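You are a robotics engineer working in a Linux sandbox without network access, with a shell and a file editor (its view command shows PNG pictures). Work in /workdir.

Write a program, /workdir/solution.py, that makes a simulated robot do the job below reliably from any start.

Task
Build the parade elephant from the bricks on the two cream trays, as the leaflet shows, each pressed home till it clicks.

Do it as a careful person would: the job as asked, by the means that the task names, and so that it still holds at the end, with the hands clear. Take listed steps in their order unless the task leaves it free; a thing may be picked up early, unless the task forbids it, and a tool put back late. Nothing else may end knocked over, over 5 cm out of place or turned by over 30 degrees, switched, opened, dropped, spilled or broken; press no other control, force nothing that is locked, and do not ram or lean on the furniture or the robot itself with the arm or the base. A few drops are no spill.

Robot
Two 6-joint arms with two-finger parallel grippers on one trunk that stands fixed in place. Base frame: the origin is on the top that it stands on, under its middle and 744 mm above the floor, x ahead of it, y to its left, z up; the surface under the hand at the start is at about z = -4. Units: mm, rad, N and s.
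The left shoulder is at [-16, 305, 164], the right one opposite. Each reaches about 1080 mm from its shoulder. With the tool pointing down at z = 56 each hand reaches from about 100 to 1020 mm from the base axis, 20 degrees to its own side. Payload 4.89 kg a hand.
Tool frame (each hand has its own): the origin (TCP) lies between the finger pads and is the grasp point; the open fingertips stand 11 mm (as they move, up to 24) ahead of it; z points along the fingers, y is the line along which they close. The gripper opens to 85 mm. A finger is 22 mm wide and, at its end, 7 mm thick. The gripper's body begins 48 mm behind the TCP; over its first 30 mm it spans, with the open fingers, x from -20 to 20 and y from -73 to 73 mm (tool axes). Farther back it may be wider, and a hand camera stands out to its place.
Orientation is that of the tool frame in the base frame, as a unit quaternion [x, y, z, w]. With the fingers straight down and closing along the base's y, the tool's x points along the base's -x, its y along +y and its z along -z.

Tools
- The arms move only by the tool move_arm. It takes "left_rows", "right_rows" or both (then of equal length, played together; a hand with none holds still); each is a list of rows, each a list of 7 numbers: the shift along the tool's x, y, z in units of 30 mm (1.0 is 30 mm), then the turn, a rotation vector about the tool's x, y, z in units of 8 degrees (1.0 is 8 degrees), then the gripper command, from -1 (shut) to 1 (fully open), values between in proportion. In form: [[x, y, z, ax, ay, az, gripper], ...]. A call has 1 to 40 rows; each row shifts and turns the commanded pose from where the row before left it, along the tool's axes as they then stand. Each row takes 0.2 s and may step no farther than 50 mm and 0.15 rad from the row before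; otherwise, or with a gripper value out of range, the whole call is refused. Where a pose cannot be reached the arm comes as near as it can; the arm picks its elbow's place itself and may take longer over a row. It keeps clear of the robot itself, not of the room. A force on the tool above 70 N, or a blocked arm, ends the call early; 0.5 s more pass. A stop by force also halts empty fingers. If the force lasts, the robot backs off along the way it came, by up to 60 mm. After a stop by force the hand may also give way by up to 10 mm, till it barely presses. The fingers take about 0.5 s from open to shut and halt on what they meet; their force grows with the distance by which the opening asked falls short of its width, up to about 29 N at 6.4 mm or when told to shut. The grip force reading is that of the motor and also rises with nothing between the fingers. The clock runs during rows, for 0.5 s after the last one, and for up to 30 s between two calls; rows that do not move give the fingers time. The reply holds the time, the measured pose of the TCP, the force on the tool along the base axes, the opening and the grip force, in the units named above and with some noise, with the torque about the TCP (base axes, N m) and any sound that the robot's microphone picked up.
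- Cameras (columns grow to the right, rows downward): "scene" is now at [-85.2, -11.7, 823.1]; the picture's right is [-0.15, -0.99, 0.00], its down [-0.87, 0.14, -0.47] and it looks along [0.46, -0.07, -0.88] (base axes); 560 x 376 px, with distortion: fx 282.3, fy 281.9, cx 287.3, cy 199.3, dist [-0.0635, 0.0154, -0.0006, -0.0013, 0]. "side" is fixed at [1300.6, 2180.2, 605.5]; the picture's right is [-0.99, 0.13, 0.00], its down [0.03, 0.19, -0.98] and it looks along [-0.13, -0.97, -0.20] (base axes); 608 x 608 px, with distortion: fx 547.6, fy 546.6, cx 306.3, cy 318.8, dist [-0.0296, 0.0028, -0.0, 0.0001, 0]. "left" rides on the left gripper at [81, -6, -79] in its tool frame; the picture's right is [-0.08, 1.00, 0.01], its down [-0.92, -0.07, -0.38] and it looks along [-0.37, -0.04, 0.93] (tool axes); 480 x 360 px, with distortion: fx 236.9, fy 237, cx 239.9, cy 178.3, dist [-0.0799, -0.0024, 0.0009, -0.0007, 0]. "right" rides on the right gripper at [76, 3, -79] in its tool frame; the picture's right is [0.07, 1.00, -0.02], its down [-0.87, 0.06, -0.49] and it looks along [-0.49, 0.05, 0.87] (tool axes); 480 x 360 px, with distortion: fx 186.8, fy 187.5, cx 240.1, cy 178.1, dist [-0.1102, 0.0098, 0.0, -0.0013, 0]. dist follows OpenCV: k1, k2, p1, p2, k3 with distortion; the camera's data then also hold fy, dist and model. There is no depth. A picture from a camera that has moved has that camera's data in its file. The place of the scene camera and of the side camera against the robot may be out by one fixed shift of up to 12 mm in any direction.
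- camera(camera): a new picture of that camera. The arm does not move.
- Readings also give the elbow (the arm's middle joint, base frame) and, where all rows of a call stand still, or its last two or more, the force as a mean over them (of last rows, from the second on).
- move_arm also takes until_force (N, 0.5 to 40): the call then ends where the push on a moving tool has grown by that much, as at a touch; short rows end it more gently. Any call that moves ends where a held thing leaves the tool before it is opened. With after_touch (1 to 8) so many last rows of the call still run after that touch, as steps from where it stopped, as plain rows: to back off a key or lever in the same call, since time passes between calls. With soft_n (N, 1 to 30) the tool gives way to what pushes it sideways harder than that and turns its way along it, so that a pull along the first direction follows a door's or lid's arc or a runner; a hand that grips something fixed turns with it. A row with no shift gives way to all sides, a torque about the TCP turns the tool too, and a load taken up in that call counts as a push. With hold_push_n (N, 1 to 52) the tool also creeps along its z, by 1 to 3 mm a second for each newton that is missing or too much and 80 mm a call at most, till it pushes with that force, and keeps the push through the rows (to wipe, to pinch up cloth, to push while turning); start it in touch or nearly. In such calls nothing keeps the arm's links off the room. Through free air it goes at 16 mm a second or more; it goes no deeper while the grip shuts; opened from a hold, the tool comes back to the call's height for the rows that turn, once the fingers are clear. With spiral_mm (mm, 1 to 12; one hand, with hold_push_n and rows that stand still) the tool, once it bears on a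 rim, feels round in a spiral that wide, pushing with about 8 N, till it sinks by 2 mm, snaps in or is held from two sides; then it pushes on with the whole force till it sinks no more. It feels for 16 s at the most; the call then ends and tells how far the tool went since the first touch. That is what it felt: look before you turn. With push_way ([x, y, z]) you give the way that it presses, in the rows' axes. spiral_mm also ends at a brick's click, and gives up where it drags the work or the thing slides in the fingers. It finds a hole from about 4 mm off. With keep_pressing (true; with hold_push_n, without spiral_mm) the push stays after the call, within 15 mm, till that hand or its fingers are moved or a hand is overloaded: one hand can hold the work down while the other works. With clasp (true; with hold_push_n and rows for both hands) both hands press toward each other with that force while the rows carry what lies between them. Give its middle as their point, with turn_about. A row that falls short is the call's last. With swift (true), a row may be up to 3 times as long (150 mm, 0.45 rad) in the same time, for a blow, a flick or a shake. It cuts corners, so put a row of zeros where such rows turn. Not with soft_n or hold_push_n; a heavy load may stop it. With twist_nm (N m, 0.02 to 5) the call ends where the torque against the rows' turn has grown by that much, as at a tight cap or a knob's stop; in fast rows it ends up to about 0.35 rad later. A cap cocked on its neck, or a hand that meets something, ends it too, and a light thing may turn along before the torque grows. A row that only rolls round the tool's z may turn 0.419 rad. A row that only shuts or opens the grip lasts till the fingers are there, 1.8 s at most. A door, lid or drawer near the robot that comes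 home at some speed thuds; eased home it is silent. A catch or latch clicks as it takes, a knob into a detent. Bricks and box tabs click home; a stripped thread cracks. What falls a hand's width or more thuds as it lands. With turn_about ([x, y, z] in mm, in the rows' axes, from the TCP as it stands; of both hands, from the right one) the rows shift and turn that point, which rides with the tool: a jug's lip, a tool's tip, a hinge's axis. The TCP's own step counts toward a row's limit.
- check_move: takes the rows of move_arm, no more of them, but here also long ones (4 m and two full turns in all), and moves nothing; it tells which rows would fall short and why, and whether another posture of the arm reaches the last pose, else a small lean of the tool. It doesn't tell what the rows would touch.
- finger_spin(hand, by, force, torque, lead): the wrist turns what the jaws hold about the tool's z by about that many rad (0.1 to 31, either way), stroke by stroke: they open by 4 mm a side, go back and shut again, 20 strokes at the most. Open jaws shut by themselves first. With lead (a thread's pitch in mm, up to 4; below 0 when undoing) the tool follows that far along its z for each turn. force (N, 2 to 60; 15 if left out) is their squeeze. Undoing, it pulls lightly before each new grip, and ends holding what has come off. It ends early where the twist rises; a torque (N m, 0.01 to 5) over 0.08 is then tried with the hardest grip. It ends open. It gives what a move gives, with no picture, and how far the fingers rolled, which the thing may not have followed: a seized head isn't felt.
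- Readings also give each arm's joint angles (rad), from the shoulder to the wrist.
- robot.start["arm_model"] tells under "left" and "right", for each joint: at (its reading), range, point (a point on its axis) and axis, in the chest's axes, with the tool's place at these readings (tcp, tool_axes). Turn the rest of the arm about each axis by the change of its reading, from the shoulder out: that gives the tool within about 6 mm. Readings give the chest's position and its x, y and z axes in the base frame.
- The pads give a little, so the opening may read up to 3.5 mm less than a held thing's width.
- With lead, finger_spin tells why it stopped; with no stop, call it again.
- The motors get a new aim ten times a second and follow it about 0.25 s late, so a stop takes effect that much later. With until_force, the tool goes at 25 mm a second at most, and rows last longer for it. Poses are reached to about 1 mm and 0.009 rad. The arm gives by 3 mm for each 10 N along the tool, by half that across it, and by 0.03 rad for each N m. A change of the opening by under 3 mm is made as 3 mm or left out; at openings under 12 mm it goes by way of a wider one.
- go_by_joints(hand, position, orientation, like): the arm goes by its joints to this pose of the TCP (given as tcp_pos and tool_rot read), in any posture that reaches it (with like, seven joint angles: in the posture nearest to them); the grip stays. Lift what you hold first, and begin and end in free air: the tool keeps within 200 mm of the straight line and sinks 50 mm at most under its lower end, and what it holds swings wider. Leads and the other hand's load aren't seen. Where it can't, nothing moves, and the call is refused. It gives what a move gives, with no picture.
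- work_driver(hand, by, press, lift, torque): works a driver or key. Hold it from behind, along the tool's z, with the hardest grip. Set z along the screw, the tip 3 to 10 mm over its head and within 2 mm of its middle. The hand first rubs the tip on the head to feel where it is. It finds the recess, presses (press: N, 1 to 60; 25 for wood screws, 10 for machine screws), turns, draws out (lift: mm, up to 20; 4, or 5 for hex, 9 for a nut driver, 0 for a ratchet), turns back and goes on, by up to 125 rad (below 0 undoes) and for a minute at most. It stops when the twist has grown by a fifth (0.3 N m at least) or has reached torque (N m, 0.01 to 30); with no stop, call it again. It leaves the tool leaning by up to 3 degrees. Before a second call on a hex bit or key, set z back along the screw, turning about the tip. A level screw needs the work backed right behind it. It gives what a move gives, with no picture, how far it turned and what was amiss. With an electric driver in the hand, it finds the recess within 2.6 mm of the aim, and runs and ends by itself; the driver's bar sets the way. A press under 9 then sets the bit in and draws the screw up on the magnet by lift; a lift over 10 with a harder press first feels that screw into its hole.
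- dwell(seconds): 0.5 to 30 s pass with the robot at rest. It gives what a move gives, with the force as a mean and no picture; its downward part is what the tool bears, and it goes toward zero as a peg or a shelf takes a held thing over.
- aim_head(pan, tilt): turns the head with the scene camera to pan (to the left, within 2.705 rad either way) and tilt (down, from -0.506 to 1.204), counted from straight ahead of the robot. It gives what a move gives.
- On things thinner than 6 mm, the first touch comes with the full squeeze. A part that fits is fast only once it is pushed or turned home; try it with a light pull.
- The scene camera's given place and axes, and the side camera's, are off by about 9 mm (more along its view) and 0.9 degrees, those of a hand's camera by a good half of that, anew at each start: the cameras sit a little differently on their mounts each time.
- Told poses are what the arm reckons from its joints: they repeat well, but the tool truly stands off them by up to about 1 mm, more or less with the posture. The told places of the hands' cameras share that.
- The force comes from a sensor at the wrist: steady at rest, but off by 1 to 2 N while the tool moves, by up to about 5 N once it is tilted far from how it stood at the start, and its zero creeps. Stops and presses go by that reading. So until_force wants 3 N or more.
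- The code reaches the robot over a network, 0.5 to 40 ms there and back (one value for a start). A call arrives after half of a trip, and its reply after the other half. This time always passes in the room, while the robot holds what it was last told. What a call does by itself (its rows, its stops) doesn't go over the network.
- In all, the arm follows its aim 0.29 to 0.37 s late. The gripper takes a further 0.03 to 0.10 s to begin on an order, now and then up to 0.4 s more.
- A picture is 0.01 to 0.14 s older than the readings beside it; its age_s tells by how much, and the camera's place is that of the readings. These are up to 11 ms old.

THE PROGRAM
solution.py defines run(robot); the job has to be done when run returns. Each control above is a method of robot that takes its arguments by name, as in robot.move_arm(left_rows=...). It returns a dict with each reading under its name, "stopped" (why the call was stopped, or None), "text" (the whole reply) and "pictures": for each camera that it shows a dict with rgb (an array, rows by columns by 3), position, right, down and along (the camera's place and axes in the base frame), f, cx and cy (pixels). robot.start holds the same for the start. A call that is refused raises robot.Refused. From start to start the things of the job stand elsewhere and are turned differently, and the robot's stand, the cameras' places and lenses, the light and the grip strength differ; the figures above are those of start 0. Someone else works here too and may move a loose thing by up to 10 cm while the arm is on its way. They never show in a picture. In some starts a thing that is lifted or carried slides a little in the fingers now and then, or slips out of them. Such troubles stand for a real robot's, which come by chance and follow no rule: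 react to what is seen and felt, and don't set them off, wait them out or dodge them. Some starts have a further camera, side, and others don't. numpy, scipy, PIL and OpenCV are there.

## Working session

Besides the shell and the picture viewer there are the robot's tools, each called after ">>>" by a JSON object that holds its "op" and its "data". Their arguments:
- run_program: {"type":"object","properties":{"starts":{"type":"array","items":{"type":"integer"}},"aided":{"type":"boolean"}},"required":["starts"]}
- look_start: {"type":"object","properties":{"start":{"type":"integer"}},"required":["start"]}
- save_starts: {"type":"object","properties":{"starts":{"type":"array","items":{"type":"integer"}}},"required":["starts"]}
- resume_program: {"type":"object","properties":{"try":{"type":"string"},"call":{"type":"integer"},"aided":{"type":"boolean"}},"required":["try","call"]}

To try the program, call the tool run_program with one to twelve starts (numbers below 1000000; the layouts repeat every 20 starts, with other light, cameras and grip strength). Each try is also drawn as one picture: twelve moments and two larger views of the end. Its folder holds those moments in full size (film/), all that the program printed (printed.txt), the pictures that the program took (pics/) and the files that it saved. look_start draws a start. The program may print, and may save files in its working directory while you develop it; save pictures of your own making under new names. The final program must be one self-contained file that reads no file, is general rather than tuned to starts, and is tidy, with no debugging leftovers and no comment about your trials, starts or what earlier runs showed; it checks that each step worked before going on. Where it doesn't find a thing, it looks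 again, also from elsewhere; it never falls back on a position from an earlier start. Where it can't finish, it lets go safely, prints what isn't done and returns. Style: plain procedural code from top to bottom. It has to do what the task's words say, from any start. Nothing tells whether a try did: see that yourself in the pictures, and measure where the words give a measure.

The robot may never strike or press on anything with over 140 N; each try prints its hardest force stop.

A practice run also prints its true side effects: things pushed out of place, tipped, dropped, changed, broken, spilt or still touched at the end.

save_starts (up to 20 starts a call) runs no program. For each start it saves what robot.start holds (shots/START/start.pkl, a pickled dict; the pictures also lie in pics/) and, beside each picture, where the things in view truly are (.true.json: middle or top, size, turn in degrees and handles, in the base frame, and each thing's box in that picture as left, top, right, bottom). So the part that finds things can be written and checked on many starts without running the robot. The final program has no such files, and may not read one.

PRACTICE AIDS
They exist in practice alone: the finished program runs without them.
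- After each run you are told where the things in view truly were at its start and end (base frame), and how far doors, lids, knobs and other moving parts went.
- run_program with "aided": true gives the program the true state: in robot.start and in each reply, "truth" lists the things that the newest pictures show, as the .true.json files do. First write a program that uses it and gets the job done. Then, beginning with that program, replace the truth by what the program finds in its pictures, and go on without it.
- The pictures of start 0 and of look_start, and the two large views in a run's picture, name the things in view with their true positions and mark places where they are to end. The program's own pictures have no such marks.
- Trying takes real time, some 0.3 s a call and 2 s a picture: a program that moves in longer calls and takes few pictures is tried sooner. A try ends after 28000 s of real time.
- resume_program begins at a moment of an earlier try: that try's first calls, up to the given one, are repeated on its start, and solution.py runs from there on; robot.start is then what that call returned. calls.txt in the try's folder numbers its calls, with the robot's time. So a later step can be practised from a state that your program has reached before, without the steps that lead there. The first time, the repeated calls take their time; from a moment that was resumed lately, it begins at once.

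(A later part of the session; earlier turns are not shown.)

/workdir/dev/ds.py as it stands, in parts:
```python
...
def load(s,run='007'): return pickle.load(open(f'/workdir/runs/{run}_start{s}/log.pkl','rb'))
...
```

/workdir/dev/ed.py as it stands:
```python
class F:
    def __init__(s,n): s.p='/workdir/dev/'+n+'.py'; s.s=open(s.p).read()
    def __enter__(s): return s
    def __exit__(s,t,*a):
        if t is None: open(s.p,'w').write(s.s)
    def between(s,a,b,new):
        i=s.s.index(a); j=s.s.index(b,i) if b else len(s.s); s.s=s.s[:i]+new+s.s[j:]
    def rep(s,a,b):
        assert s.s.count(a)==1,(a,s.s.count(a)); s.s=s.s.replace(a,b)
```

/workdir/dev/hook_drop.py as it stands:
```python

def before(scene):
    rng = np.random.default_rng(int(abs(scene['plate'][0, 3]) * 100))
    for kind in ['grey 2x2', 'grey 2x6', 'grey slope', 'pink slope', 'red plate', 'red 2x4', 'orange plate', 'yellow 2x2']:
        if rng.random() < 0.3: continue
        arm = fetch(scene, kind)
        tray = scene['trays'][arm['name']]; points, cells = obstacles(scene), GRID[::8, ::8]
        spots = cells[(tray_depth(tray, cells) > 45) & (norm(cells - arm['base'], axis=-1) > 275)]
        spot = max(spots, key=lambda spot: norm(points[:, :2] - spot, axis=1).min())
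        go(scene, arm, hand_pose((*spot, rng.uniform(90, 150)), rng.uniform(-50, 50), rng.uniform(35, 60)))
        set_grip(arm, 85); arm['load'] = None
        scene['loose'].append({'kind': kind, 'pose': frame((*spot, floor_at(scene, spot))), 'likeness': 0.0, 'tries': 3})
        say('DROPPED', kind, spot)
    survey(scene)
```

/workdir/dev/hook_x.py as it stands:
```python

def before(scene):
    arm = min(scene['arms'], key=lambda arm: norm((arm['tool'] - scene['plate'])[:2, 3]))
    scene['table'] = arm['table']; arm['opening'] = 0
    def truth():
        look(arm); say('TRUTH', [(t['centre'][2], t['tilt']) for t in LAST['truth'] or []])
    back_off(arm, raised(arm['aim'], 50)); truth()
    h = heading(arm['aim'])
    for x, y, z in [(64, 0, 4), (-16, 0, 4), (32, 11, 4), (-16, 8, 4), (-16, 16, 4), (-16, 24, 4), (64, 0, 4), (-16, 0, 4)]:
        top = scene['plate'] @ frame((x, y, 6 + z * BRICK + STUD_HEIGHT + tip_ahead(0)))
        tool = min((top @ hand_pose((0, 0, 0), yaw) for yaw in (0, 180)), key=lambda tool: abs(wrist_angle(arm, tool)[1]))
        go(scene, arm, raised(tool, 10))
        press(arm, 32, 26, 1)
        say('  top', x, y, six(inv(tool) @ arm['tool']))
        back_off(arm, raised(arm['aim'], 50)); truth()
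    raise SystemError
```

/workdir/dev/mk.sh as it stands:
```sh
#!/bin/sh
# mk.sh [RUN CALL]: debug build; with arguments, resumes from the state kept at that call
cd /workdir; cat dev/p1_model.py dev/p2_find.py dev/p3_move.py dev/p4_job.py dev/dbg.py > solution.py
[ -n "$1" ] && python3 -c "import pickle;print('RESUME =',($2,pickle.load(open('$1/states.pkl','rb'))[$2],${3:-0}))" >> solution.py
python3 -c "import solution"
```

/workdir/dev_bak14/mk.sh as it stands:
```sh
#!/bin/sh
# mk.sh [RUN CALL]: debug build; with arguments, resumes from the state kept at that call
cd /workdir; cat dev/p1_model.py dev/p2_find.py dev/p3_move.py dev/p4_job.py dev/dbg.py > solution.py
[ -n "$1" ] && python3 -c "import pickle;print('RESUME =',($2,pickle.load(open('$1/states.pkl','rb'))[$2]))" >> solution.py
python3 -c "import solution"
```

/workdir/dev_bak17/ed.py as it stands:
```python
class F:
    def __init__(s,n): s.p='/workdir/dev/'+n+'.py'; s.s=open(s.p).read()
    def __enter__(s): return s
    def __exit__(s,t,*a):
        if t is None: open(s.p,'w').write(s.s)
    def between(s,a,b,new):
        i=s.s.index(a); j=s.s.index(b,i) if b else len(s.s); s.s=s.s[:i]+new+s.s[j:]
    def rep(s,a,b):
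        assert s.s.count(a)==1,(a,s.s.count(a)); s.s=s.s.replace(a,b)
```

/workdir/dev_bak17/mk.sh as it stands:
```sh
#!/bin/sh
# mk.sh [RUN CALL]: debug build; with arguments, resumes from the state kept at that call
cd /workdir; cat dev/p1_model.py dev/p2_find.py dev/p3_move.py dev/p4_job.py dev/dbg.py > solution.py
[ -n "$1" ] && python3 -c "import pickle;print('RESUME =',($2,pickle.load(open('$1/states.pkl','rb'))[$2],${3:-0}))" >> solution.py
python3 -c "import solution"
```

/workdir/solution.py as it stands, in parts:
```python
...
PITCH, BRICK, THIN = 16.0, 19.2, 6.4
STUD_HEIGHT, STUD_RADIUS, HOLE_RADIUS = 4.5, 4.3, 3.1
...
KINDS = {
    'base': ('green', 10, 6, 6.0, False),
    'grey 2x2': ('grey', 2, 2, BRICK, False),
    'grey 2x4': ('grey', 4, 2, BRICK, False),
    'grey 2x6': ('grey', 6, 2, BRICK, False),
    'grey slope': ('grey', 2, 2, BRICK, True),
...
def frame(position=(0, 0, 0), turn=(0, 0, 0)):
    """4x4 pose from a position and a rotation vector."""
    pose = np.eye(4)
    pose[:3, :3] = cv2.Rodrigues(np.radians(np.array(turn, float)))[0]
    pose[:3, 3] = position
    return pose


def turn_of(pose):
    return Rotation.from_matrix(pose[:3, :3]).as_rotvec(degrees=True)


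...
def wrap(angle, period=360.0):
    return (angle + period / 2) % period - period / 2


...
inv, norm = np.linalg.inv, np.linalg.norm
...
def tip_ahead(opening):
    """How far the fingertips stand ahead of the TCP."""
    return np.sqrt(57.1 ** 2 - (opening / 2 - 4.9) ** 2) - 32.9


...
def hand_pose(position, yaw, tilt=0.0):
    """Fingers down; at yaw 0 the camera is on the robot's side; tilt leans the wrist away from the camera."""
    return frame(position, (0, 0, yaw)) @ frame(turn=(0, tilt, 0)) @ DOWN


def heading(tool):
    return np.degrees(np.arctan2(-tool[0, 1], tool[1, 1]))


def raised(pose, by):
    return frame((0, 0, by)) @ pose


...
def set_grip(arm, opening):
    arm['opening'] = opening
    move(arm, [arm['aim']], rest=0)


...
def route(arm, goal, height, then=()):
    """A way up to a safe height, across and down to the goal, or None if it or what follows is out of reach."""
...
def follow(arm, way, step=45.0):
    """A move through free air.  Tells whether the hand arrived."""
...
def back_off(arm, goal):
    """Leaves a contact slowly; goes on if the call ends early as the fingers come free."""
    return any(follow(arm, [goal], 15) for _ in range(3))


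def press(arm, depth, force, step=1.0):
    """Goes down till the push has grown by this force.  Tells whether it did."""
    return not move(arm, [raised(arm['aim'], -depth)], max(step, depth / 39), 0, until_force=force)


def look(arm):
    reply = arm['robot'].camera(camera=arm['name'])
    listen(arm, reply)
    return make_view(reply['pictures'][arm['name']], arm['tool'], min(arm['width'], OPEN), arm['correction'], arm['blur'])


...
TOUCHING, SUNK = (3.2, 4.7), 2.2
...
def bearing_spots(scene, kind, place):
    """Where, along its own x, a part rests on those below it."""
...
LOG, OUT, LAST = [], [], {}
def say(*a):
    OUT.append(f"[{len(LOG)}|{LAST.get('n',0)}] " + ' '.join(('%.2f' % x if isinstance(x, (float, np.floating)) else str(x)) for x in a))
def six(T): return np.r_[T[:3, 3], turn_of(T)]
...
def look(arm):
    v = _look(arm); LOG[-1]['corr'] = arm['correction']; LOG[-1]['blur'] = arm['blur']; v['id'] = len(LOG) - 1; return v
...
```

>>> {"op": "resume_program", "data": {"try": "runs/018_start15", "call": 491, "aided": true}}

```text
start 15: the program ran to its end; ended at 838 s after 42 calls; force stops 0; side effects: none; picture: runs/019_start15/film.png
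truly, at the start (base frame, mm): green base plate middle [386.0, -71.0, 4.0], turned -46.0 degrees; grey two-by-two brick middle [291.0, -350.0, 15.0], turned 0.0 degrees; grey two-by-two brick middle [456.0, 103.0, 15.0], turned 44.0 degrees; grey two-by-two brick middle [286.0, -244.0, 15.0], turned 74.0 degrees; grey two-by-two brick middle [449.0, 271.0, 15.0], turned -114.0 degrees; grey two-by-two brick middle [347.0, 308.0, 15.0], turned 104.0 degrees; grey two-by-two brick middle [465.0, -422.0, 15.0], turned -8.0 degrees; grey two-by-six brick middle [469.0, -287.0, 15.0], turned 147.0 degrees; grey two-by-two brick middle [155.0, 121.0, 11.0], turned -113.0 degrees; red two-by-four brick middle [362.0, -417.0, 15.0], turned -154.0 degrees; grey two-by-two sloped brick middle [394.0, 131.0, 15.0], turned -117.0 degrees; grey two-by-four brick middle [363.0, 238.0, 15.0], turned 13.0 degrees; pink two-by-two sloped brick middle [280.0, -297.0, 15.0], turned 0.0 degrees; pink two-by-two sloped brick middle [275.0, 200.0, 15.0], turned -11.0 degrees; grey two-by-two sloped brick middle [251.0, 267.0, 15.0], turned -13.0 degrees; yellow two-by-two brick middle [299.0, -440.0, 15.0], turned -95.0 degrees
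truly, at the end (base frame, mm): green base plate middle [385.0, -71.0, 4.0], turned -46.0 degrees; grey two-by-two brick middle [375.0, -60.0, 36.0], turned -46.0 degrees; grey two-by-two brick middle [374.0, -60.0, 17.0], turned -46.0 degrees; grey two-by-two brick middle [341.0, -25.0, 36.0], turned 44.0 degrees; grey two-by-two brick middle [341.0, -25.0, 17.0], turned -136.0 degrees; grey two-by-two brick middle [419.0, -106.0, 36.0], turned 44.0 degrees; grey two-by-two brick middle [419.0, -106.0, 17.0], turned -46.0 degrees; grey two-by-six brick middle [397.0, -82.0, 55.0], turned 134.0 degrees; grey two-by-two brick middle [342.0, -25.0, 56.0], turned -136.0 degrees; red two-by-four brick middle [397.0, -82.0, 75.0], turned -136.0 degrees; grey two-by-two sloped brick middle [419.0, -105.0, 75.0], turned -46.0 degrees; grey two-by-four brick middle [353.0, -36.0, 75.0], turned -46.0 degrees; pink two-by-two sloped brick middle [376.0, -36.0, 94.0], turned 44.0 degrees; pink two-by-two sloped brick middle [275.0, 200.0, 15.0], turned -11.0 degrees; grey two-by-two sloped brick middle [251.0, 267.0, 15.0], turned -13.0 degrees; yellow two-by-two brick middle [299.0, -440.0, 15.0], turned -95.0 degrees
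Traceback (most recent call last):
  File "solution.py", line 1394, in run
    try: (resumed if RESUME else _run)(Spy(robot))
         ~~~~~~~~~~~~~~~~~~~~~~~~~~~~~^^^^^^^^^^^^
  File "solution.py", line 1389, in resumed
    if 'before' in globals(): before(scene)
                              ~~~~~~^^^^^^^
  File "solution.py", line 1414, in before
    raise SystemError
SystemError
```

```bash
cd /workdir; sed -n '410,440p' runs/018_start15/calls.txt | cut -c1-260; cat runs/019_start15/out.txt | cut -c1-260
```

```text
410 641.6 s move_arm
411 642.5 s move_arm
412 644.1 s move_arm
413 644.1 s check_move
414 644.1 s check_move
415 644.2 s check_move
416 647.9 s move_arm
417 648.0 s camera
418 649.2 s check_move
419 654.5 s move_arm
420 654.5 s camera
421 657.1 s move_arm
422 657.1 s check_move
423 662.5 s move_arm
424 662.5 s camera
425 663.8 s check_move
426 663.8 s check_move
427 663.8 s check_move
428 665.4 s move_arm
429 665.4 s camera
430 666.6 s check_move
431 666.6 s check_move
432 667.4 s check_move
433 673.2 s move_arm
434 677.2 s move_arm
435 678.2 s move_arm
436 679.7 s move_arm
437 679.8 s check_move
438 679.8 s check_move
439 682.7 s go_by_joints
440 683.8 s move_arm
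[1|493] TRUTH [(4.0, 0), (36.0, 1), (17.0, 1), (36.0, 1), (17.0, 1), (36.0, 1), (17.0, 1), (56.0, 1), (56.0, 1), (75.0, 1), (75.0, 1), (75.0, 1), (94.0, 1), (15.0, 0), (15.0, 0), (15.0, 0)]
[1|496]   top 64 0 [-0.28  0.26 -0.02  0.02 -0.26 -0.27]
[2|498] TRUTH [(4.0, 0), (36.0, 1), (17.0, 1), (36.0, 1), (17.0, 1), (36.0, 1), (17.0, 1), (56.0, 1), (56.0, 1), (75.0, 1), (75.0, 1), (75.0, 1), (94.0, 1), (15.0, 0), (15.0, 0), (15.0, 0)]
[2|501]   top -16 0 [-0.19  0.68 -0.02 -0.    0.    0.25]
[3|503] TRUTH [(4.0, 0), (36.0, 1), (17.0, 1), (36.0, 1), (17.0, 1), (36.0, 1), (17.0, 1), (56.0, 1), (56.0, 1), (75.0, 1), (75.0, 1), (75.0, 1), (94.0, 1), (15.0, 0), (15.0, 0), (15.0, 0)]
[3|506]   top 32 11 [-0.36 -0.19 -0.02  0.11 -0.04  0.25]
[4|508] TRUTH [(4.0, 0), (36.0, 1), (17.0, 1), (36.0, 1), (17.0, 1), (36.0, 1), (17.0, 1), (56.0, 1), (56.0, 1), (75.0, 1), (75.0, 1), (75.0, 1), (94.0, 1), (15.0, 0), (15.0, 0), (15.0, 0)]
[4|511]   top -16 8 [-0.17  0.9  -0.22  0.11 -0.04  0.25]
[5|513] TRUTH [(4.0, 0), (36.0, 1), (17.0, 1), (36.0, 1), (17.0, 1), (36.0, 1), (17.0, 1), (56.0, 1), (56.0, 1), (75.0, 1), (75.0, 1), (75.0, 1), (94.0, 1), (15.0, 0), (15.0, 0), (15.0, 0)]
[5|516]   top -16 16 [ 0.04 -0.23 -0.42  0.11 -0.04 -0.27]
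[6|518] TRUTH [(4.0, 0), (36.0, 1), (17.0, 1), (36.0, 1), (17.0, 1), (36.0, 1), (17.0, 1), (56.0, 1), (56.0, 1), (75.0, 1), (75.0, 1), (75.0, 1), (94.0, 1), (15.0, 0), (15.0, 0), (15.0, 0)]
[6|521] HEARD click, click, click
[6|521]   top -16 24 [-0.44  0.21 -0.22  0.11 -0.04 -0.27]
[7|523] TRUTH [(4.0, 0), (36.0, 1), (17.0, 1), (36.0, 1), (17.0, 1), (36.0, 1), (17.0, 0), (55.0, 1), (56.0, 1), (75.0, 1), (75.0, 1), (75.0, 1), (94.0, 1), (15.0, 0), (15.0, 0), (15.0, 0)]
[7|526]   top 64 0 [ 0.22  0.74  0.18  0.11 -0.04  0.25]
[8|528] TRUTH [(4.0, 0), (36.0, 1), (17.0, 1), (36.0, 1), (17.0, 1), (36.0, 1), (17.0, 0), (55.0, 1), (56.0, 1), (75.0, 1), (75.0, 1), (75.0, 1), (94.0, 1), (15.0, 0), (15.0, 0), (15.0, 0)]
[8|531]   top -16 0 [-0.19  0.96  0.18 -0.    0.    0.25]
[9|533] TRUTH [(4.0, 0), (36.0, 1), (17.0, 1), (36.0, 1), (17.0, 1), (36.0, 1), (17.0, 0), (55.0, 1), (56.0, 1), (75.0, 1), (75.0, 1), (75.0, 1), (94.0, 1), (15.0, 0), (15.0, 0), (15.0, 0)]
[9|533] Traceback (most recent call last):
  File "solution.py", line 1394, in run
    try: (resumed if RESUME else _run)(Spy(robot))
         ~~~~~~~~~~~~~~~~~~~~~~~~~~~~~^^^^^^^^^^^^
  File "solution.py", line 1389, in resumed
    if 'before' in globals(): before(scene)
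                              ~~~~~~^^^^^^^
  File "solution.py", line 1414, in before
    raise SystemError
SystemError

[9|533] END time 838.20 cpu 0.54
```

```bash
cd /workdir/dev && sed -i 's/for x, y, z in .*/for x, y, z in [(32, 11, 4), (-16, 0, 4), (64, 0, 4), (-16, 8, 4), (-16, 0, 4)]:/; s/press(arm, 32, 26, 1)/press(arm, 36, 40, 3)/' hook_x.py && sed -i 's/\[(32, 11, 4), (-16, 0, 4), (64, 0, 4), /[(-16, 0, 4), (64, 0, 4), (32, 11, 4), /' hook_x.py && ./mk.sh runs/018_start15 466 491 && cat hook_x.py >> ../solution.py && echo ok
```

```text
ok
```

>>> {"op": "resume_program", "data": {"try": "runs/018_start15", "call": 491, "aided": true}}

```text
start 15: the program ran to its end; ended at 802 s after 27 calls; force stops 0; side effects: none; picture: runs/020_start15/film.png
truly, at the start (base frame, mm): green base plate middle [386.0, -71.0, 4.0], turned -46.0 degrees; grey two-by-two brick middle [291.0, -350.0, 15.0], turned 0.0 degrees; grey two-by-two brick middle [456.0, 103.0, 15.0], turned 44.0 degrees; grey two-by-two brick middle [286.0, -244.0, 15.0], turned 74.0 degrees; grey two-by-two brick middle [449.0, 271.0, 15.0], turned -114.0 degrees; grey two-by-two brick middle [347.0, 308.0, 15.0], turned 104.0 degrees; grey two-by-two brick middle [465.0, -422.0, 15.0], turned -8.0 degrees; grey two-by-six brick middle [469.0, -287.0, 15.0], turned 147.0 degrees; grey two-by-two brick middle [155.0, 121.0, 11.0], turned -113.0 degrees; red two-by-four brick middle [362.0, -417.0, 15.0], turned -154.0 degrees; grey two-by-two sloped brick middle [394.0, 131.0, 15.0], turned -117.0 degrees; grey two-by-four brick middle [363.0, 238.0, 15.0], turned 13.0 degrees; pink two-by-two sloped brick middle [280.0, -297.0, 15.0], turned 0.0 degrees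; pink two-by-two sloped brick middle [275.0, 200.0, 15.0], turned -11.0 degrees; grey two-by-two sloped brick middle [251.0, 267.0, 15.0], turned -13.0 degrees; yellow two-by-two brick middle [299.0, -440.0, 15.0], turned -95.0 degrees
truly, at the end (base frame, mm): green base plate middle [385.0, -71.0, 4.0], turned -46.0 degrees; grey two-by-two brick middle [375.0, -59.0, 36.0], turned -46.0 degrees; grey two-by-two brick middle [375.0, -59.0, 17.0], turned -46.0 degrees; grey two-by-two brick middle [342.0, -24.0, 36.0], turned 44.0 degrees; grey two-by-two brick middle [341.0, -25.0, 17.0], turned -136.0 degrees; grey two-by-two brick middle [419.0, -106.0, 36.0], turned 44.0 degrees; grey two-by-two brick middle [419.0, -106.0, 17.0], turned -46.0 degrees; grey two-by-six brick middle [397.0, -82.0, 56.0], turned 134.0 degrees; grey two-by-two brick middle [342.0, -24.0, 56.0], turned -136.0 degrees; red two-by-four brick middle [397.0, -82.0, 75.0], turned -136.0 degrees; grey two-by-two sloped brick middle [420.0, -105.0, 75.0], turned -46.0 degrees; grey two-by-four brick middle [353.0, -35.0, 75.0], turned -46.0 degrees; pink two-by-two sloped brick middle [376.0, -36.0, 94.0], turned 43.0 degrees; pink two-by-two sloped brick middle [275.0, 200.0, 15.0], turned -11.0 degrees; grey two-by-two sloped brick middle [251.0, 267.0, 15.0], turned -13.0 degrees; yellow two-by-two brick middle [299.0, -440.0, 15.0], turned -95.0 degrees
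Traceback (most recent call last):
  File "solution.py", line 1394, in run
    try: (resumed if RESUME else _run)(Spy(robot))
         ~~~~~~~~~~~~~~~~~~~~~~~~~~~~~^^^^^^^^^^^^
  File "solution.py", line 1389, in resumed
    if 'before' in globals(): before(scene)
                              ~~~~~~^^^^^^^
  File "solution.py", line 1414, in before
    raise SystemError
SystemError
```

```bash
cd /workdir; cat runs/020_start15/out.txt | cut -c1-200 | head -14; python3 - <<'E'
import pickle
L=pickle.load(open('/workdir/runs/018_start15/log.pkl','rb'))
for i in range(76,86):
    r=L[i]; h=r['cam']; print(i,r['n'],h,r['read'][h+'_tcp_pos'],r['read'][h+'_tool_rot'],r['read'][h+'_joint angles'])
E
```

```text
[1|493] TRUTH [(4.0, 0), (36.0, 1), (17.0, 1), (36.0, 1), (17.0, 1), (36.0, 1), (17.0, 1), (56.0, 1), (56.0, 1), (75.0, 1), (75.0, 1), (75.0, 1), (94.0, 1), (15.0, 0), (15.0, 0), (15.0, 0)]
[1|496]   top -16 0 [-0.2  -0.03 -0.12  0.11 -0.04  0.14]
[2|498] TRUTH [(4.0, 0), (36.0, 1), (17.0, 1), (36.0, 1), (17.0, 1), (36.0, 1), (17.0, 1), (56.0, 1), (56.0, 1), (75.0, 1), (75.0, 1), (75.0, 1), (94.0, 1), (15.0, 0), (15.0, 0), (15.0, 0)]
[2|501]   top 64 0 [-0.15  0.11 -0.02  0.11 -0.04 -0.01]
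[3|503] TRUTH [(4.0, 0), (36.0, 1), (17.0, 1), (36.0, 1), (17.0, 1), (36.0, 1), (17.0, 1), (56.0, 1), (56.0, 1), (75.0, 1), (75.0, 1), (75.0, 1), (94.0, 2), (15.0, 0), (15.0, 0), (15.0, 0)]
[3|506]   top 32 11 [ 0.35  0.23 -0.22 -0.26 -0.02 -0.01]
[4|508] TRUTH [(4.0, 0), (36.0, 1), (17.0, 1), (36.0, 1), (17.0, 1), (36.0, 1), (17.0, 1), (56.0, 1), (56.0, 1), (75.0, 1), (75.0, 1), (75.0, 1), (94.0, 1), (15.0, 0), (15.0, 0), (15.0, 0)]
[4|511]   top -16 8 [-0.39  0.41 -0.12 -0.26 -0.02 -0.01]
[5|513] TRUTH [(4.0, 0), (36.0, 1), (17.0, 1), (36.0, 1), (17.0, 1), (36.0, 1), (17.0, 1), (56.0, 1), (56.0, 1), (75.0, 1), (75.0, 1), (75.0, 1), (94.0, 1), (15.0, 0), (15.0, 0), (15.0, 0)]
[5|516]   top -16 0 [-0.05  0.39  0.28  0.36 -0.03 -0.01]
[6|518] TRUTH [(4.0, 0), (36.0, 1), (17.0, 1), (36.0, 1), (17.0, 1), (36.0, 1), (17.0, 1), (56.0, 1), (56.0, 1), (75.0, 1), (75.0, 1), (75.0, 1), (94.0, 1), (15.0, 0), (15.0, 0), (15.0, 0)]
[6|518] Traceback (most recent call last):
  File "solution.py", line 1394, in run
    try: (resumed if RESUME else _run)(Spy(robot))
76 405 left [428.2, 131.7, 84.3] [0.0, 1.0, 0.002, -0.001] [0.375, 0.129, 0.0, 2.164, 2.29, 1.573, 0.374]
77 408 left [393.7, 130.4, 57.7] [-0.525, 0.851, 0.0, 0.001] [0.407, 0.124, 0.0, 2.264, 2.389, 1.573, 1.515]
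78 417 left [380.6, 80.2, 240.0] [0.0, 0.991, -0.001, -0.131] [0.459, 0.038, 0.0, 1.77, 1.571, 1.454, 0.445]
79 420 left [420.5, -107.3, 133.2] [0.913, -0.407, -0.001, 0.002] [0.757, 0.422, 0.0, 1.614, 2.037, 1.566, 3.06]
80 424 left [380.0, 79.9, 240.1] [-0.001, 0.991, 0.002, -0.131] [0.463, 0.038, 0.0, 1.766, 1.567, 1.456, 0.452]
81 429 left [380.0, 80.0, 240.0] [-0.001, 0.991, -0.003, -0.132] [0.459, 0.037, 0.0, 1.772, 1.571, 1.449, 0.445]
82 443 right [471.1, -379.1, 83.5] [-0.003, 1.0, 0.001, 0.001] [-0.232, 0.0, 0.0, 2.309, 2.309, 1.567, -0.239]
83 446 right [436.7, -379.7, 57.5] [-0.008, 1.0, 0.001, 0.002] [-0.257, -0.026, 0.0, 2.428, 2.407, 1.567, -0.272]
84 453 right [418.9, -107.8, 132.2] [0.918, -0.397, 0.0, -0.003] [0.429, 0.065, 0.0, 2.086, 2.154, 1.567, -1.895]
85 458 right [419.5, -106.0, 95.2] [0.919, -0.394, 0.001, 0.002] [0.436, 0.131, 0.0, 2.126, 2.255, 1.576, -1.895]
```

```bash
cd /workdir; cat > dev/t18.py <<'E'
# lean of the structure (mm of the layer-3 grey 2x4 from the plate's spine) over the run
import pickle,sys,numpy as np,re
for d in sys.argv[1:]:
    L=pickle.load(open(d+'/log.pkl','rb')); out=[]
    marks=[(int(m[1]),m[2]) for m in re.finditer(r'\[(\d+)\|\d+\] ===== \d (\w+ \w+)',open(d+'/out.txt').read())]
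    for (a,k),(b,_) in list(zip(marks,marks[1:]+[(len(L),0)]))[9:]:
        T=[r['truth'] for r in L[a:b] if r['tag']=='seat']
        if not T: continue
        base=[t for t in T[0] if 'base' in t['name']]
        if not base: continue
        out.append(k[:6]+':'+''.join(str(t['tilt']) for t in sorted(T[0],key=lambda t:t['centre'][2]) if 'grey' in t['name'] and np.hypot(*(np.array(t['centre'])-base[0]['centre'])[:2])<70 and t['centre'][2]<base[0]['centre'][2]+78))
    print(d[5:],' '.join(out))
E
python3 dev/t18.py runs/016_* runs/017_* runs/018_*; grep -h "PRESS pink\|top -6" -A0 runs/017_*/out.txt | grep -A1 pink | cut -c1-90 | grep -v "^--" | head -30
```

```text
016_start1 grey 2:00000000 grey s:000000000 pink s:0000000000 pink s:0000000000 yellow:0000000000 grey s:0000000000 orange:0000000000 red pl:0000000000
016_start19 grey 2:00000000 grey s:000000000 pink s:0000000000 pink s:0000000000 yellow:0000000000 grey s:0000000000 orange:0000000000 red pl:0000000000
016_start2 grey 2:00000000 grey s:000000000 pink s:0000000000 pink s:0000000000 yellow:0000000000 grey s:0000000000 orange:0000000000 red pl:0000000000
016_start6 grey 2:00000000 grey s:000000000 pink s:0000000000 pink s:1011111111 yellow:1011111111 grey s:0000000000 orange:0000000000 red pl:0000000000
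016_start7 grey 2:00000000 grey s:000000000 pink s:0000000000 pink s:0000000011 yellow:0000000011 grey s:0000000000 orange:0000000000 red pl:0000000000
016_start9 grey 2:00000000 grey s:000000000 pink s:0000000000 pink s:1111111111 yellow:0000000000 grey s:0000000000 orange:0000000000 red pl:0000000000
017_start10 grey 2:00000000 grey s:000000000 pink s:0000000000 pink s:0000000000 yellow:0000000000 grey s:0000000000 orange:0000000000 red pl:0000000000
017_start11 grey 2:00000000 grey s:000000000 pink s:0000000000 pink s:0000000000 yellow:0000000000 grey s:0000000000 orange:0000000000 red pl:0000000000
017_start20 grey 2:00000000 grey s:000000000 pink s:0000000000 pink s:0000000000 yellow:0000000000 grey s:0000000000 orange:0000000000 red pl:0000000000
017_start3 grey 2:00000000 grey s:000000000 pink s:0000000000 pink s:0000000000 yellow:0000000000 grey s:0000000000 orange:0000000000 red pl:0000000000
017_start5 grey 2:00000000 grey s:000000000 pink s:0000000000 pink s:0000000000 yellow:0000000000 grey s:0000000000 orange:0000000000 red pl:0000000000
017_start8 grey 2:00000000 grey s:000000000 pink s:0000000000 pink s:0000000000 yellow:0000000000 grey s:0000000000 orange:0000000000 red pl:0000000000
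018_start12 grey 2:00000000 grey s:000000000 pink s:0000000000 pink s:0000000000 yellow:0000000000 grey s:0000000000 orange:0000000000 red pl:0000000000
018_start13 grey 2:00000000 grey s:000000000 pink s:0000000000 pink s:0000000000 yellow:0000000000 grey s:0000000000 orange:0000000000 red pl:0000000000
018_start14 grey 2:00000000 grey s:000000000 pink s:0000000000 pink s:5555555555
018_start15 grey 2:00000000 grey s:000000000 pink s:0000000000 pink s:4444444445
[90|477]   PRESS pink slope (0, 0) [0.86 0.72 0.42] 1 [ 0.5 -0.1  2.6]
[90|483]   top -6 0 [-0.52 -0.36  0.43  0.43 -0.19  0.05] 0.00 1
[94|505]   PRESS pink slope (0, 0) [ 0.85 -0.4   0.7 ] 1 [ 0.6 -0.5  0.8]
[94|511]   top -6 0 [-0.07  0.13  0.27  0.11 -0.23 -0.09] 0.00 1
[78|507]   PRESS pink slope (0, 0) [ 0.26 -0.61  0.31] 1 [ 0.4 -0.6  1.7]
[78|513]   top -6 0 [-1.14  0.62  0.18 -0.    0.    0.09] 0.00 1
[82|535]   PRESS pink slope (0, 0) [0.4  0.33 0.6 ] 1 [-0.5 -0.9  1.7]
[82|541]   top -6 0 [-0.23 -0.66  0.63  0.09 -0.07 -0.1 ] 0.00 1
[92|499]   PRESS pink slope (0, 0) [ 0.3  -0.82 -2.1 ] 1 [-0.5  0.1  0.8]
[92|505]   top -6 0 [-0.55 -0.86  0.53  0.27  0.21  0.29] 0.00 1
[98|540]   PRESS pink slope (0, 0) [ 0.41 -0.7  -2.  ] 1 [-0.6 -0.5  2.4]
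[98|546]   top -6 0 [-0.72 -0.36  0.53  0.48 -0.05 -0.21] 0.00 1
[80|536]   PRESS pink slope (0, 0) [0.74 0.71 0.2 ] 1 [0.5 0.6 1.4]
[80|542]   top -6 0 [ 0.27 -0.5   0.42  0.16 -0.01 -0.15] 0.00 1
[84|564]   PRESS pink slope (0, 0) [ 0.97 -0.67  1.6 ] 1 [0.  0.3 1.8]
[84|570]   top -6 0 [ 0.21  0.23  0.42  0.24 -0.1  -0.22] 0.00 1
[102|518]   PRESS pink slope (0, 0) [-0.48 -0.72  0.1 ] 1 [ 0.1 -0.4  1.7]
[102|524]   top -6 0 [ 0.33 -0.21  0.82 -0.34 -0.05  0.08] 0.00 1
[109|555]   PRESS pink slope (0, 0) [-0.04 -0.08  0.41] 1 [-0.9  0.   2.1]
[109|561]   top -6 0 [-0.08 -0.43  0.42 -0.21 -0.15  0.09] 0.00 1
[116|560]   PRESS pink slope (0, 0) [-0.18 -0.21  0.3 ] 1 [-0.2  0.9  1.4]
[116|566]   top -6 0 [-0.09  0.5   0.17 -0.05  0.34  0.1 ] 0.00 1
[120|588]   PRESS pink slope (0, 0) [ 0.27 -0.    0.8 ] 1 [ 0.7 -0.8  1.3]
[120|594]   top -6 0 [ 0.85 -0.09  0.12 -0.    0.    0.24] 0.00 1
```

```bash
cd /workdir/dev && cat > hook_x.py <<'E'

def before(scene):
    arm = min(scene['arms'], key=lambda arm: norm((arm['tool'] - scene['plate'])[:2, 3]))
    scene['table'] = arm['table']; arm['opening'] = 0
    def truth():
        look(arm); say('TRUTH', [(t['tilt']) for t in LAST['truth'] or []])
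    truth(); t0 = arm['tool']
    for force, speed in [(24, 1), (24, 1), (29, 1), (34, 1), (39, 1), (40, 3)]:
        press(arm, 32, force, speed)
        say('  held press', force, speed, (inv(scene['plate']) @ (arm['tool'] - t0))[:3, 3], arm['force'])
        truth()
    raise SystemError
E
./mk.sh runs/018_start15 466 485 && cat hook_x.py >> ../solution.py && echo ok
```

```text
ok
```

>>> {"op": "resume_program", "data": {"try": "runs/018_start15", "call": 485, "aided": true}}

```text
start 15: the program ran to its end; ended at 776 s after 13 calls; force stops 0; side effects: elephant is still touched; elephant is still touched; picture: runs/021_start15/film.png
truly, at the start (base frame, mm): green base plate middle [386.0, -71.0, 4.0], turned -46.0 degrees; grey two-by-two brick middle [291.0, -350.0, 15.0], turned 0.0 degrees; grey two-by-two brick middle [456.0, 103.0, 15.0], turned 44.0 degrees; grey two-by-two brick middle [286.0, -244.0, 15.0], turned 74.0 degrees; grey two-by-two brick middle [449.0, 271.0, 15.0], turned -114.0 degrees; grey two-by-two brick middle [347.0, 308.0, 15.0], turned 104.0 degrees; grey two-by-two brick middle [465.0, -422.0, 15.0], turned -8.0 degrees; grey two-by-six brick middle [469.0, -287.0, 15.0], turned 147.0 degrees; grey two-by-two brick middle [155.0, 121.0, 11.0], turned -113.0 degrees; red two-by-four brick middle [362.0, -417.0, 15.0], turned -154.0 degrees; grey two-by-two sloped brick middle [394.0, 131.0, 15.0], turned -117.0 degrees; grey two-by-four brick middle [363.0, 238.0, 15.0], turned 13.0 degrees; pink two-by-two sloped brick middle [280.0, -297.0, 15.0], turned 0.0 degrees; pink two-by-two sloped brick middle [275.0, 200.0, 15.0], turned -11.0 degrees; grey two-by-two sloped brick middle [251.0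, 267.0, 15.0], turned -13.0 degrees; yellow two-by-two brick middle [299.0, -440.0, 15.0], turned -95.0 degrees
truly, at the end (base frame, mm): green base plate middle [384.0, -73.0, 4.0], turned -46.0 degrees; grey two-by-two brick middle [374.0, -61.0, 36.0], turned -46.0 degrees; grey two-by-two brick middle [373.0, -62.0, 17.0], turned -46.0 degrees; grey two-by-two brick middle [340.0, -27.0, 36.0], turned 44.0 degrees; grey two-by-two brick middle [340.0, -27.0, 17.0], turned -136.0 degrees; grey two-by-two brick middle [418.0, -107.0, 36.0], turned 44.0 degrees; grey two-by-two brick middle [418.0, -107.0, 17.0], turned -46.0 degrees; grey two-by-six brick middle [396.0, -84.0, 56.0], turned 134.0 degrees; grey two-by-two brick middle [340.0, -27.0, 56.0], turned -136.0 degrees; red two-by-four brick middle [397.0, -84.0, 75.0], turned -136.0 degrees; grey two-by-two sloped brick middle [419.0, -107.0, 75.0], turned -45.0 degrees; grey two-by-four brick middle [352.0, -38.0, 75.0], turned -46.0 degrees; pink two-by-two sloped brick middle [375.0, -38.0, 94.0], turned 44.0 degrees; pink two-by-two sloped brick middle [275.0, 200.0, 15.0], turned -11.0 degrees; grey two-by-two sloped brick middle [251.0, 267.0, 15.0], turned -13.0 degrees; yellow two-by-two brick middle [299.0, -440.0, 15.0], turned -95.0 degrees
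Traceback (most recent call last):
  File "solution.py", line 1394, in run
    try: (resumed if RESUME else _run)(Spy(robot))
         ~~~~~~~~~~~~~~~~~~~~~~~~~~~~~^^^^^^^^^^^^
  File "solution.py", line 1389, in resumed
    if 'before' in globals(): before(scene)
                              ~~~~~~^^^^^^^
  File "solution.py", line 1410, in before
    raise SystemError
SystemError
```

```bash
cd /workdir; cat runs/021_start15/out.txt | cut -c1-200 | head -18
```

```text
[1|486] TRUTH [0, 0, 0, 0, 0, 0, 0, 0, 0, 0, 0, 0, 1, 0, 0, 0]
[1|487]   held press 24 1 [-0.07 -0.21 -0.1 ] [ 1.5 -0.1  2.2]
[2|488] TRUTH [0, 0, 0, 0, 0, 0, 0, 0, 0, 0, 0, 0, 1, 0, 0, 0]
[2|489]   held press 24 1 [-0.35 -0.22 -0.1 ] [ 1.4 -0.6  2.6]
[3|490] TRUTH [0, 0, 0, 0, 0, 0, 0, 0, 0, 0, 0, 1, 1, 0, 0, 0]
[3|491]   held press 29 1 [-0.28 -0.43 -0.3 ] [ 1.8 -0.8  2.5]
[4|492] TRUTH [0, 0, 0, 0, 0, 0, 0, 0, 1, 0, 0, 1, 1, 0, 0, 0]
[4|493]   held press 34 1 [-0.2 -0.5 -0.8] [ 0.6 -0.9  2.5]
[5|494] TRUTH [0, 1, 1, 1, 1, 1, 0, 1, 1, 1, 1, 1, 1, 0, 0, 0]
[5|495] HEARD pop, pop
[5|495]   held press 39 1 [-0.21 -0.22 -0.9 ] [ 1.2 -1.5  3.2]
[6|496] TRUTH [0, 1, 1, 1, 1, 1, 1, 1, 1, 1, 1, 1, 1, 0, 0, 0]
[6|497] HEARD pop
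[6|497]   held press 40 3 [-0.2  -0.78 -0.9 ] [ 2.  -0.2  4.7]
[7|498] TRUTH [0, 1, 1, 1, 1, 1, 1, 1, 1, 1, 1, 2, 2, 0, 0, 0]
[7|498] Traceback (most recent call last):
  File "solution.py", line 1394, in run
    try: (resumed if RESUME else _run)(Spy(robot))
```

```bash
cd /workdir/dev && cat > /tmp/e2.py <<'E'
from ed import F
with F('p4_job') as f:
    f.rep("""    if norm(arm['aim'] - spot) > 10 and not follow(arm, route(arm, spot, 320)):
""","""    if norm(arm['aim'] - spot) > 10 and not any(follow(arm, route(arm, spot, height)) for height in (320, 170)):
        back_off(arm, raised(arm['aim'], max(0.0, 230 - arm['aim'][2, 3])))
""")
    f.rep("""        press(arm, 20, 24)
""","""        for force in (17, 24) if place[1, 3] else (24,):
            if arm['clicks'] <= clicks or not place[1, 3]:
                press(arm, 20, force)
""")
    f.between("def press_home","def build_in",'''def press_on_studs(scene, arm, spot, clear, force):
    """Presses with the shut fingertips on a spot given on the plate.  Gives how much higher it was met."""
    top = scene['plate'] @ spot @ frame((0, 0, STUD_HEIGHT + tip_ahead(0)))
    tool = min((top @ hand_pose((0, 0, 0), yaw) for yaw in (0, 180)), key=lambda tool: abs(wrap(heading(tool) - heading(arm['aim']))))
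    follow(arm, [raised(tool, clear)] * 3 + [raised(tool, 7)], 10)
    press(arm, 32, force, 1.5)
    height = arm['tool'][2, 3] - tool[2, 3]
    say('  top', spot[:3, 3], force, six(inv(tool) @ arm['tool']), arm['width'], arm['clicks'])
    back_off(arm, raised(arm['aim'], clear - height))
    return height


def press_home(scene, arm, kind, place, clicks):
    """Presses on a part that has not yet clicked, ever harder.  Gives how far it stands too high.

    An ear overhangs and may lever the legs loose; pressing on the far end of the red brick levers them back.
    """
    heights = []
    for shift, force in [(0, 20), (-4, 26), (4, 32), (0, 40), (0, 40)]:
        if arm['clicks'] > clicks or min(heights, default=0) < -SUNK:
            break
        set_grip(arm, 0)
        if arm['clicks'] == clicks or not place[1, 3]:
            heights = [press_on_studs(scene, arm, place @ frame((x + shift, 0, KINDS[kind][3])), 14, force)
                       for x in bearing_spots(scene, kind, place)]
        for force in (20, 26, 32):
            if arm['clicks'] < clicks and place[1, 3]:
                end = frame((dict(scene['built'])['red 2x4'][0, 3], -26 * np.sign(place[1, 3]), place[2, 3]), turn_of(place))
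                press_on_studs(scene, arm, end, 14 + BRICK, force)
    return 0.0 if arm['clicks'] > clicks else np.mean(heights or [0.0])


''')
E
PYTHONPATH=. python3 /tmp/e2.py && ./mk.sh && cat hook_drop.py >> ../solution.py && echo ok
```

```text
ok
```

```bash
cd /workdir; ls; ls dev runs; wc -l dev/p*.py; cat dev/mk.sh; cat dev/hook_drop.py; cat dev/dbg.py
```

```text
dev
dev_bak14
dev_bak17
pics
runs
shots
solution.py
start0
dev:
base.py
cal007.pkl
dbg.py
ds.py
ed.py
geo.py
hook_drop.py
hook_x.py
lib.py
mk.sh
mont.py
odd.sh
ov.py
p1_model.py
p2_find.py
p3_move.py
p4_job.py
sm.sh
t1.py
t10.py
t11.py
t12.py
t13.py
t14.py
t15.py
t16.py
t17.py
t18.py
t2.py
t3.py
t4.py
t5.py
t6.py
t7.py
t8.py
t9.py
tr.py
x1.py

runs:
002_start0
003_start0
004_start0
005_start0
006_start0
007_start0
007_start1
007_start13
007_start15
007_start17
007_start18
007_start19
007_start2
007_start4
007_start6
007_start7
007_start9
008_start0
009_start0
009_start2
010_start4
011_start4
012_start4
013_start0
013_start4
014_start0
014_start19
014_start4
014_start7
015_start0
016_start1
016_start19
016_start2
016_start6
016_start7
016_start9
017_start10
017_start11
017_start20
017_start3
017_start5
017_start8
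018_start12
018_start13
018_start14
018_start15
019_start15
020_start15
021_start15
  372 dev/p1_model.py
  181 dev/p2_find.py
  147 dev/p3_move.py
  661 dev/p4_job.py
 1361 total
#!/bin/sh
# mk.sh [RUN CALL]: debug build; with arguments, resumes from the state kept at that call
cd /workdir; cat dev/p1_model.py dev/p2_find.py dev/p3_move.py dev/p4_job.py dev/dbg.py > solution.py
[ -n "$1" ] && python3 -c "import pickle;print('RESUME =',($2,pickle.load(open('$1/states.pkl','rb'))[$2],${3:-0}))" >> solution.py
python3 -c "import solution"

def before(scene):
    rng = np.random.default_rng(int(abs(scene['plate'][0, 3]) * 100))
    for kind in ['grey 2x2', 'grey 2x6', 'grey slope', 'pink slope', 'red plate', 'red 2x4', 'orange plate', 'yellow 2x2']:
        if rng.random() < 0.3: continue
        arm = fetch(scene, kind)
        tray = scene['trays'][arm['name']]; points, cells = obstacles(scene), GRID[::8, ::8]
        spots = cells[(tray_depth(tray, cells) > 45) & (norm(cells - arm['base'], axis=-1) > 275)]
        spot = max(spots, key=lambda spot: norm(points[:, :2] - spot, axis=1).min())
        go(scene, arm, hand_pose((*spot, rng.uniform(90, 150)), rng.uniform(-50, 50), rng.uniform(35, 60)))
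        set_grip(arm, 85); arm['load'] = None
        scene['loose'].append({'kind': kind, 'pose': frame((*spot, floor_at(scene, spot))), 'likeness': 0.0, 'tries': 3})
        say('DROPPED', kind, spot)
    survey(scene)

# ---- debugging wrapper (not part of the final program)
import pickle, traceback, time as _time
np.set_printoptions(precision=2, suppress=True, linewidth=200)
LOG, OUT, LAST = [], [], {}
def say(*a):
    OUT.append(f"[{len(LOG)}|{LAST.get('n',0)}] " + ' '.join(('%.2f' % x if isinstance(x, (float, np.floating)) else str(x)) for x in a))
def six(T): return np.r_[T[:3, 3], turn_of(T)]
class Spy:
    def __init__(s, r): s.r = r; s.start = r.start; s.Refused = r.Refused; LAST['read'] = r.start; LAST['n'] = 0
    def go_by_joints(s, **k): LAST['n'] += 1; say('BY JOINTS'); return s.r.go_by_joints(**k)
    def check_move(s, **k): LAST['n'] += 1; return s.r.check_move(**k)
    def move_arm(s, **k):
        LAST['n'] += 1
        r = s.r.move_arm(**k); LAST['read'] = r
        if r.get('heard'): say('HEARD', r['heard'])
        if r['stopped'] and 'until_force' not in k: say('STOPPED', r['stopped'][:250])
        return r
    def camera(s, camera):
        LAST['n'] += 1
        r = s.r.camera(camera=camera); LAST['truth'] = r.get('truth')
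        LOG.append(dict(r, cam=camera, tag='', n=LAST['n'], read={k: v for k, v in LAST['read'].items() if k not in ('pictures', 'arm_model', 'truth', 'text')}))
        return r
_look = look
def look(arm):
    v = _look(arm); LOG[-1]['corr'] = arm['correction']; LOG[-1]['blur'] = arm['blur']; v['id'] = len(LOG) - 1; return v
def tag(name, **k):
    LOG[-1]['tag'] = name; LOG[-1].update(k)
STATES = {}
def keep(scene):
    robots = [a.pop('robot') for a in scene['arms']]
    STATES[LAST['n']] = pickle.dumps(scene)
    for a, r in zip(scene['arms'], robots): a['robot'] = r
RESUME = None
def resumed(robot):
    LAST['n'] = RESUME[0]
    scene = pickle.loads(RESUME[1])
    for a in scene['arms']:
        a['robot'] = robot
        if RESUME[2]: note(a, robot.start); a['aim'] = a['tool']
    for p in scene['loose']: p.setdefault('tries', 0)
    if RESUME[2]: LAST['n'] = RESUME[2]
    if 'before' in globals(): before(scene)
    build(scene)
_run = run
def run(robot):
    t = _time.process_time()
    try: (resumed if RESUME else _run)(Spy(robot))
    except Exception: say(traceback.format_exc()); print(traceback.format_exc()[-600:])
    say('END time', LAST['read']['time'], 'cpu', _time.process_time() - t)
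    pickle.dump(LOG, open('log.pkl', 'wb')); pickle.dump(STATES, open('states.pkl', 'wb')); open('out.txt', 'w').write('\n'.join(OUT) + '\n')
```

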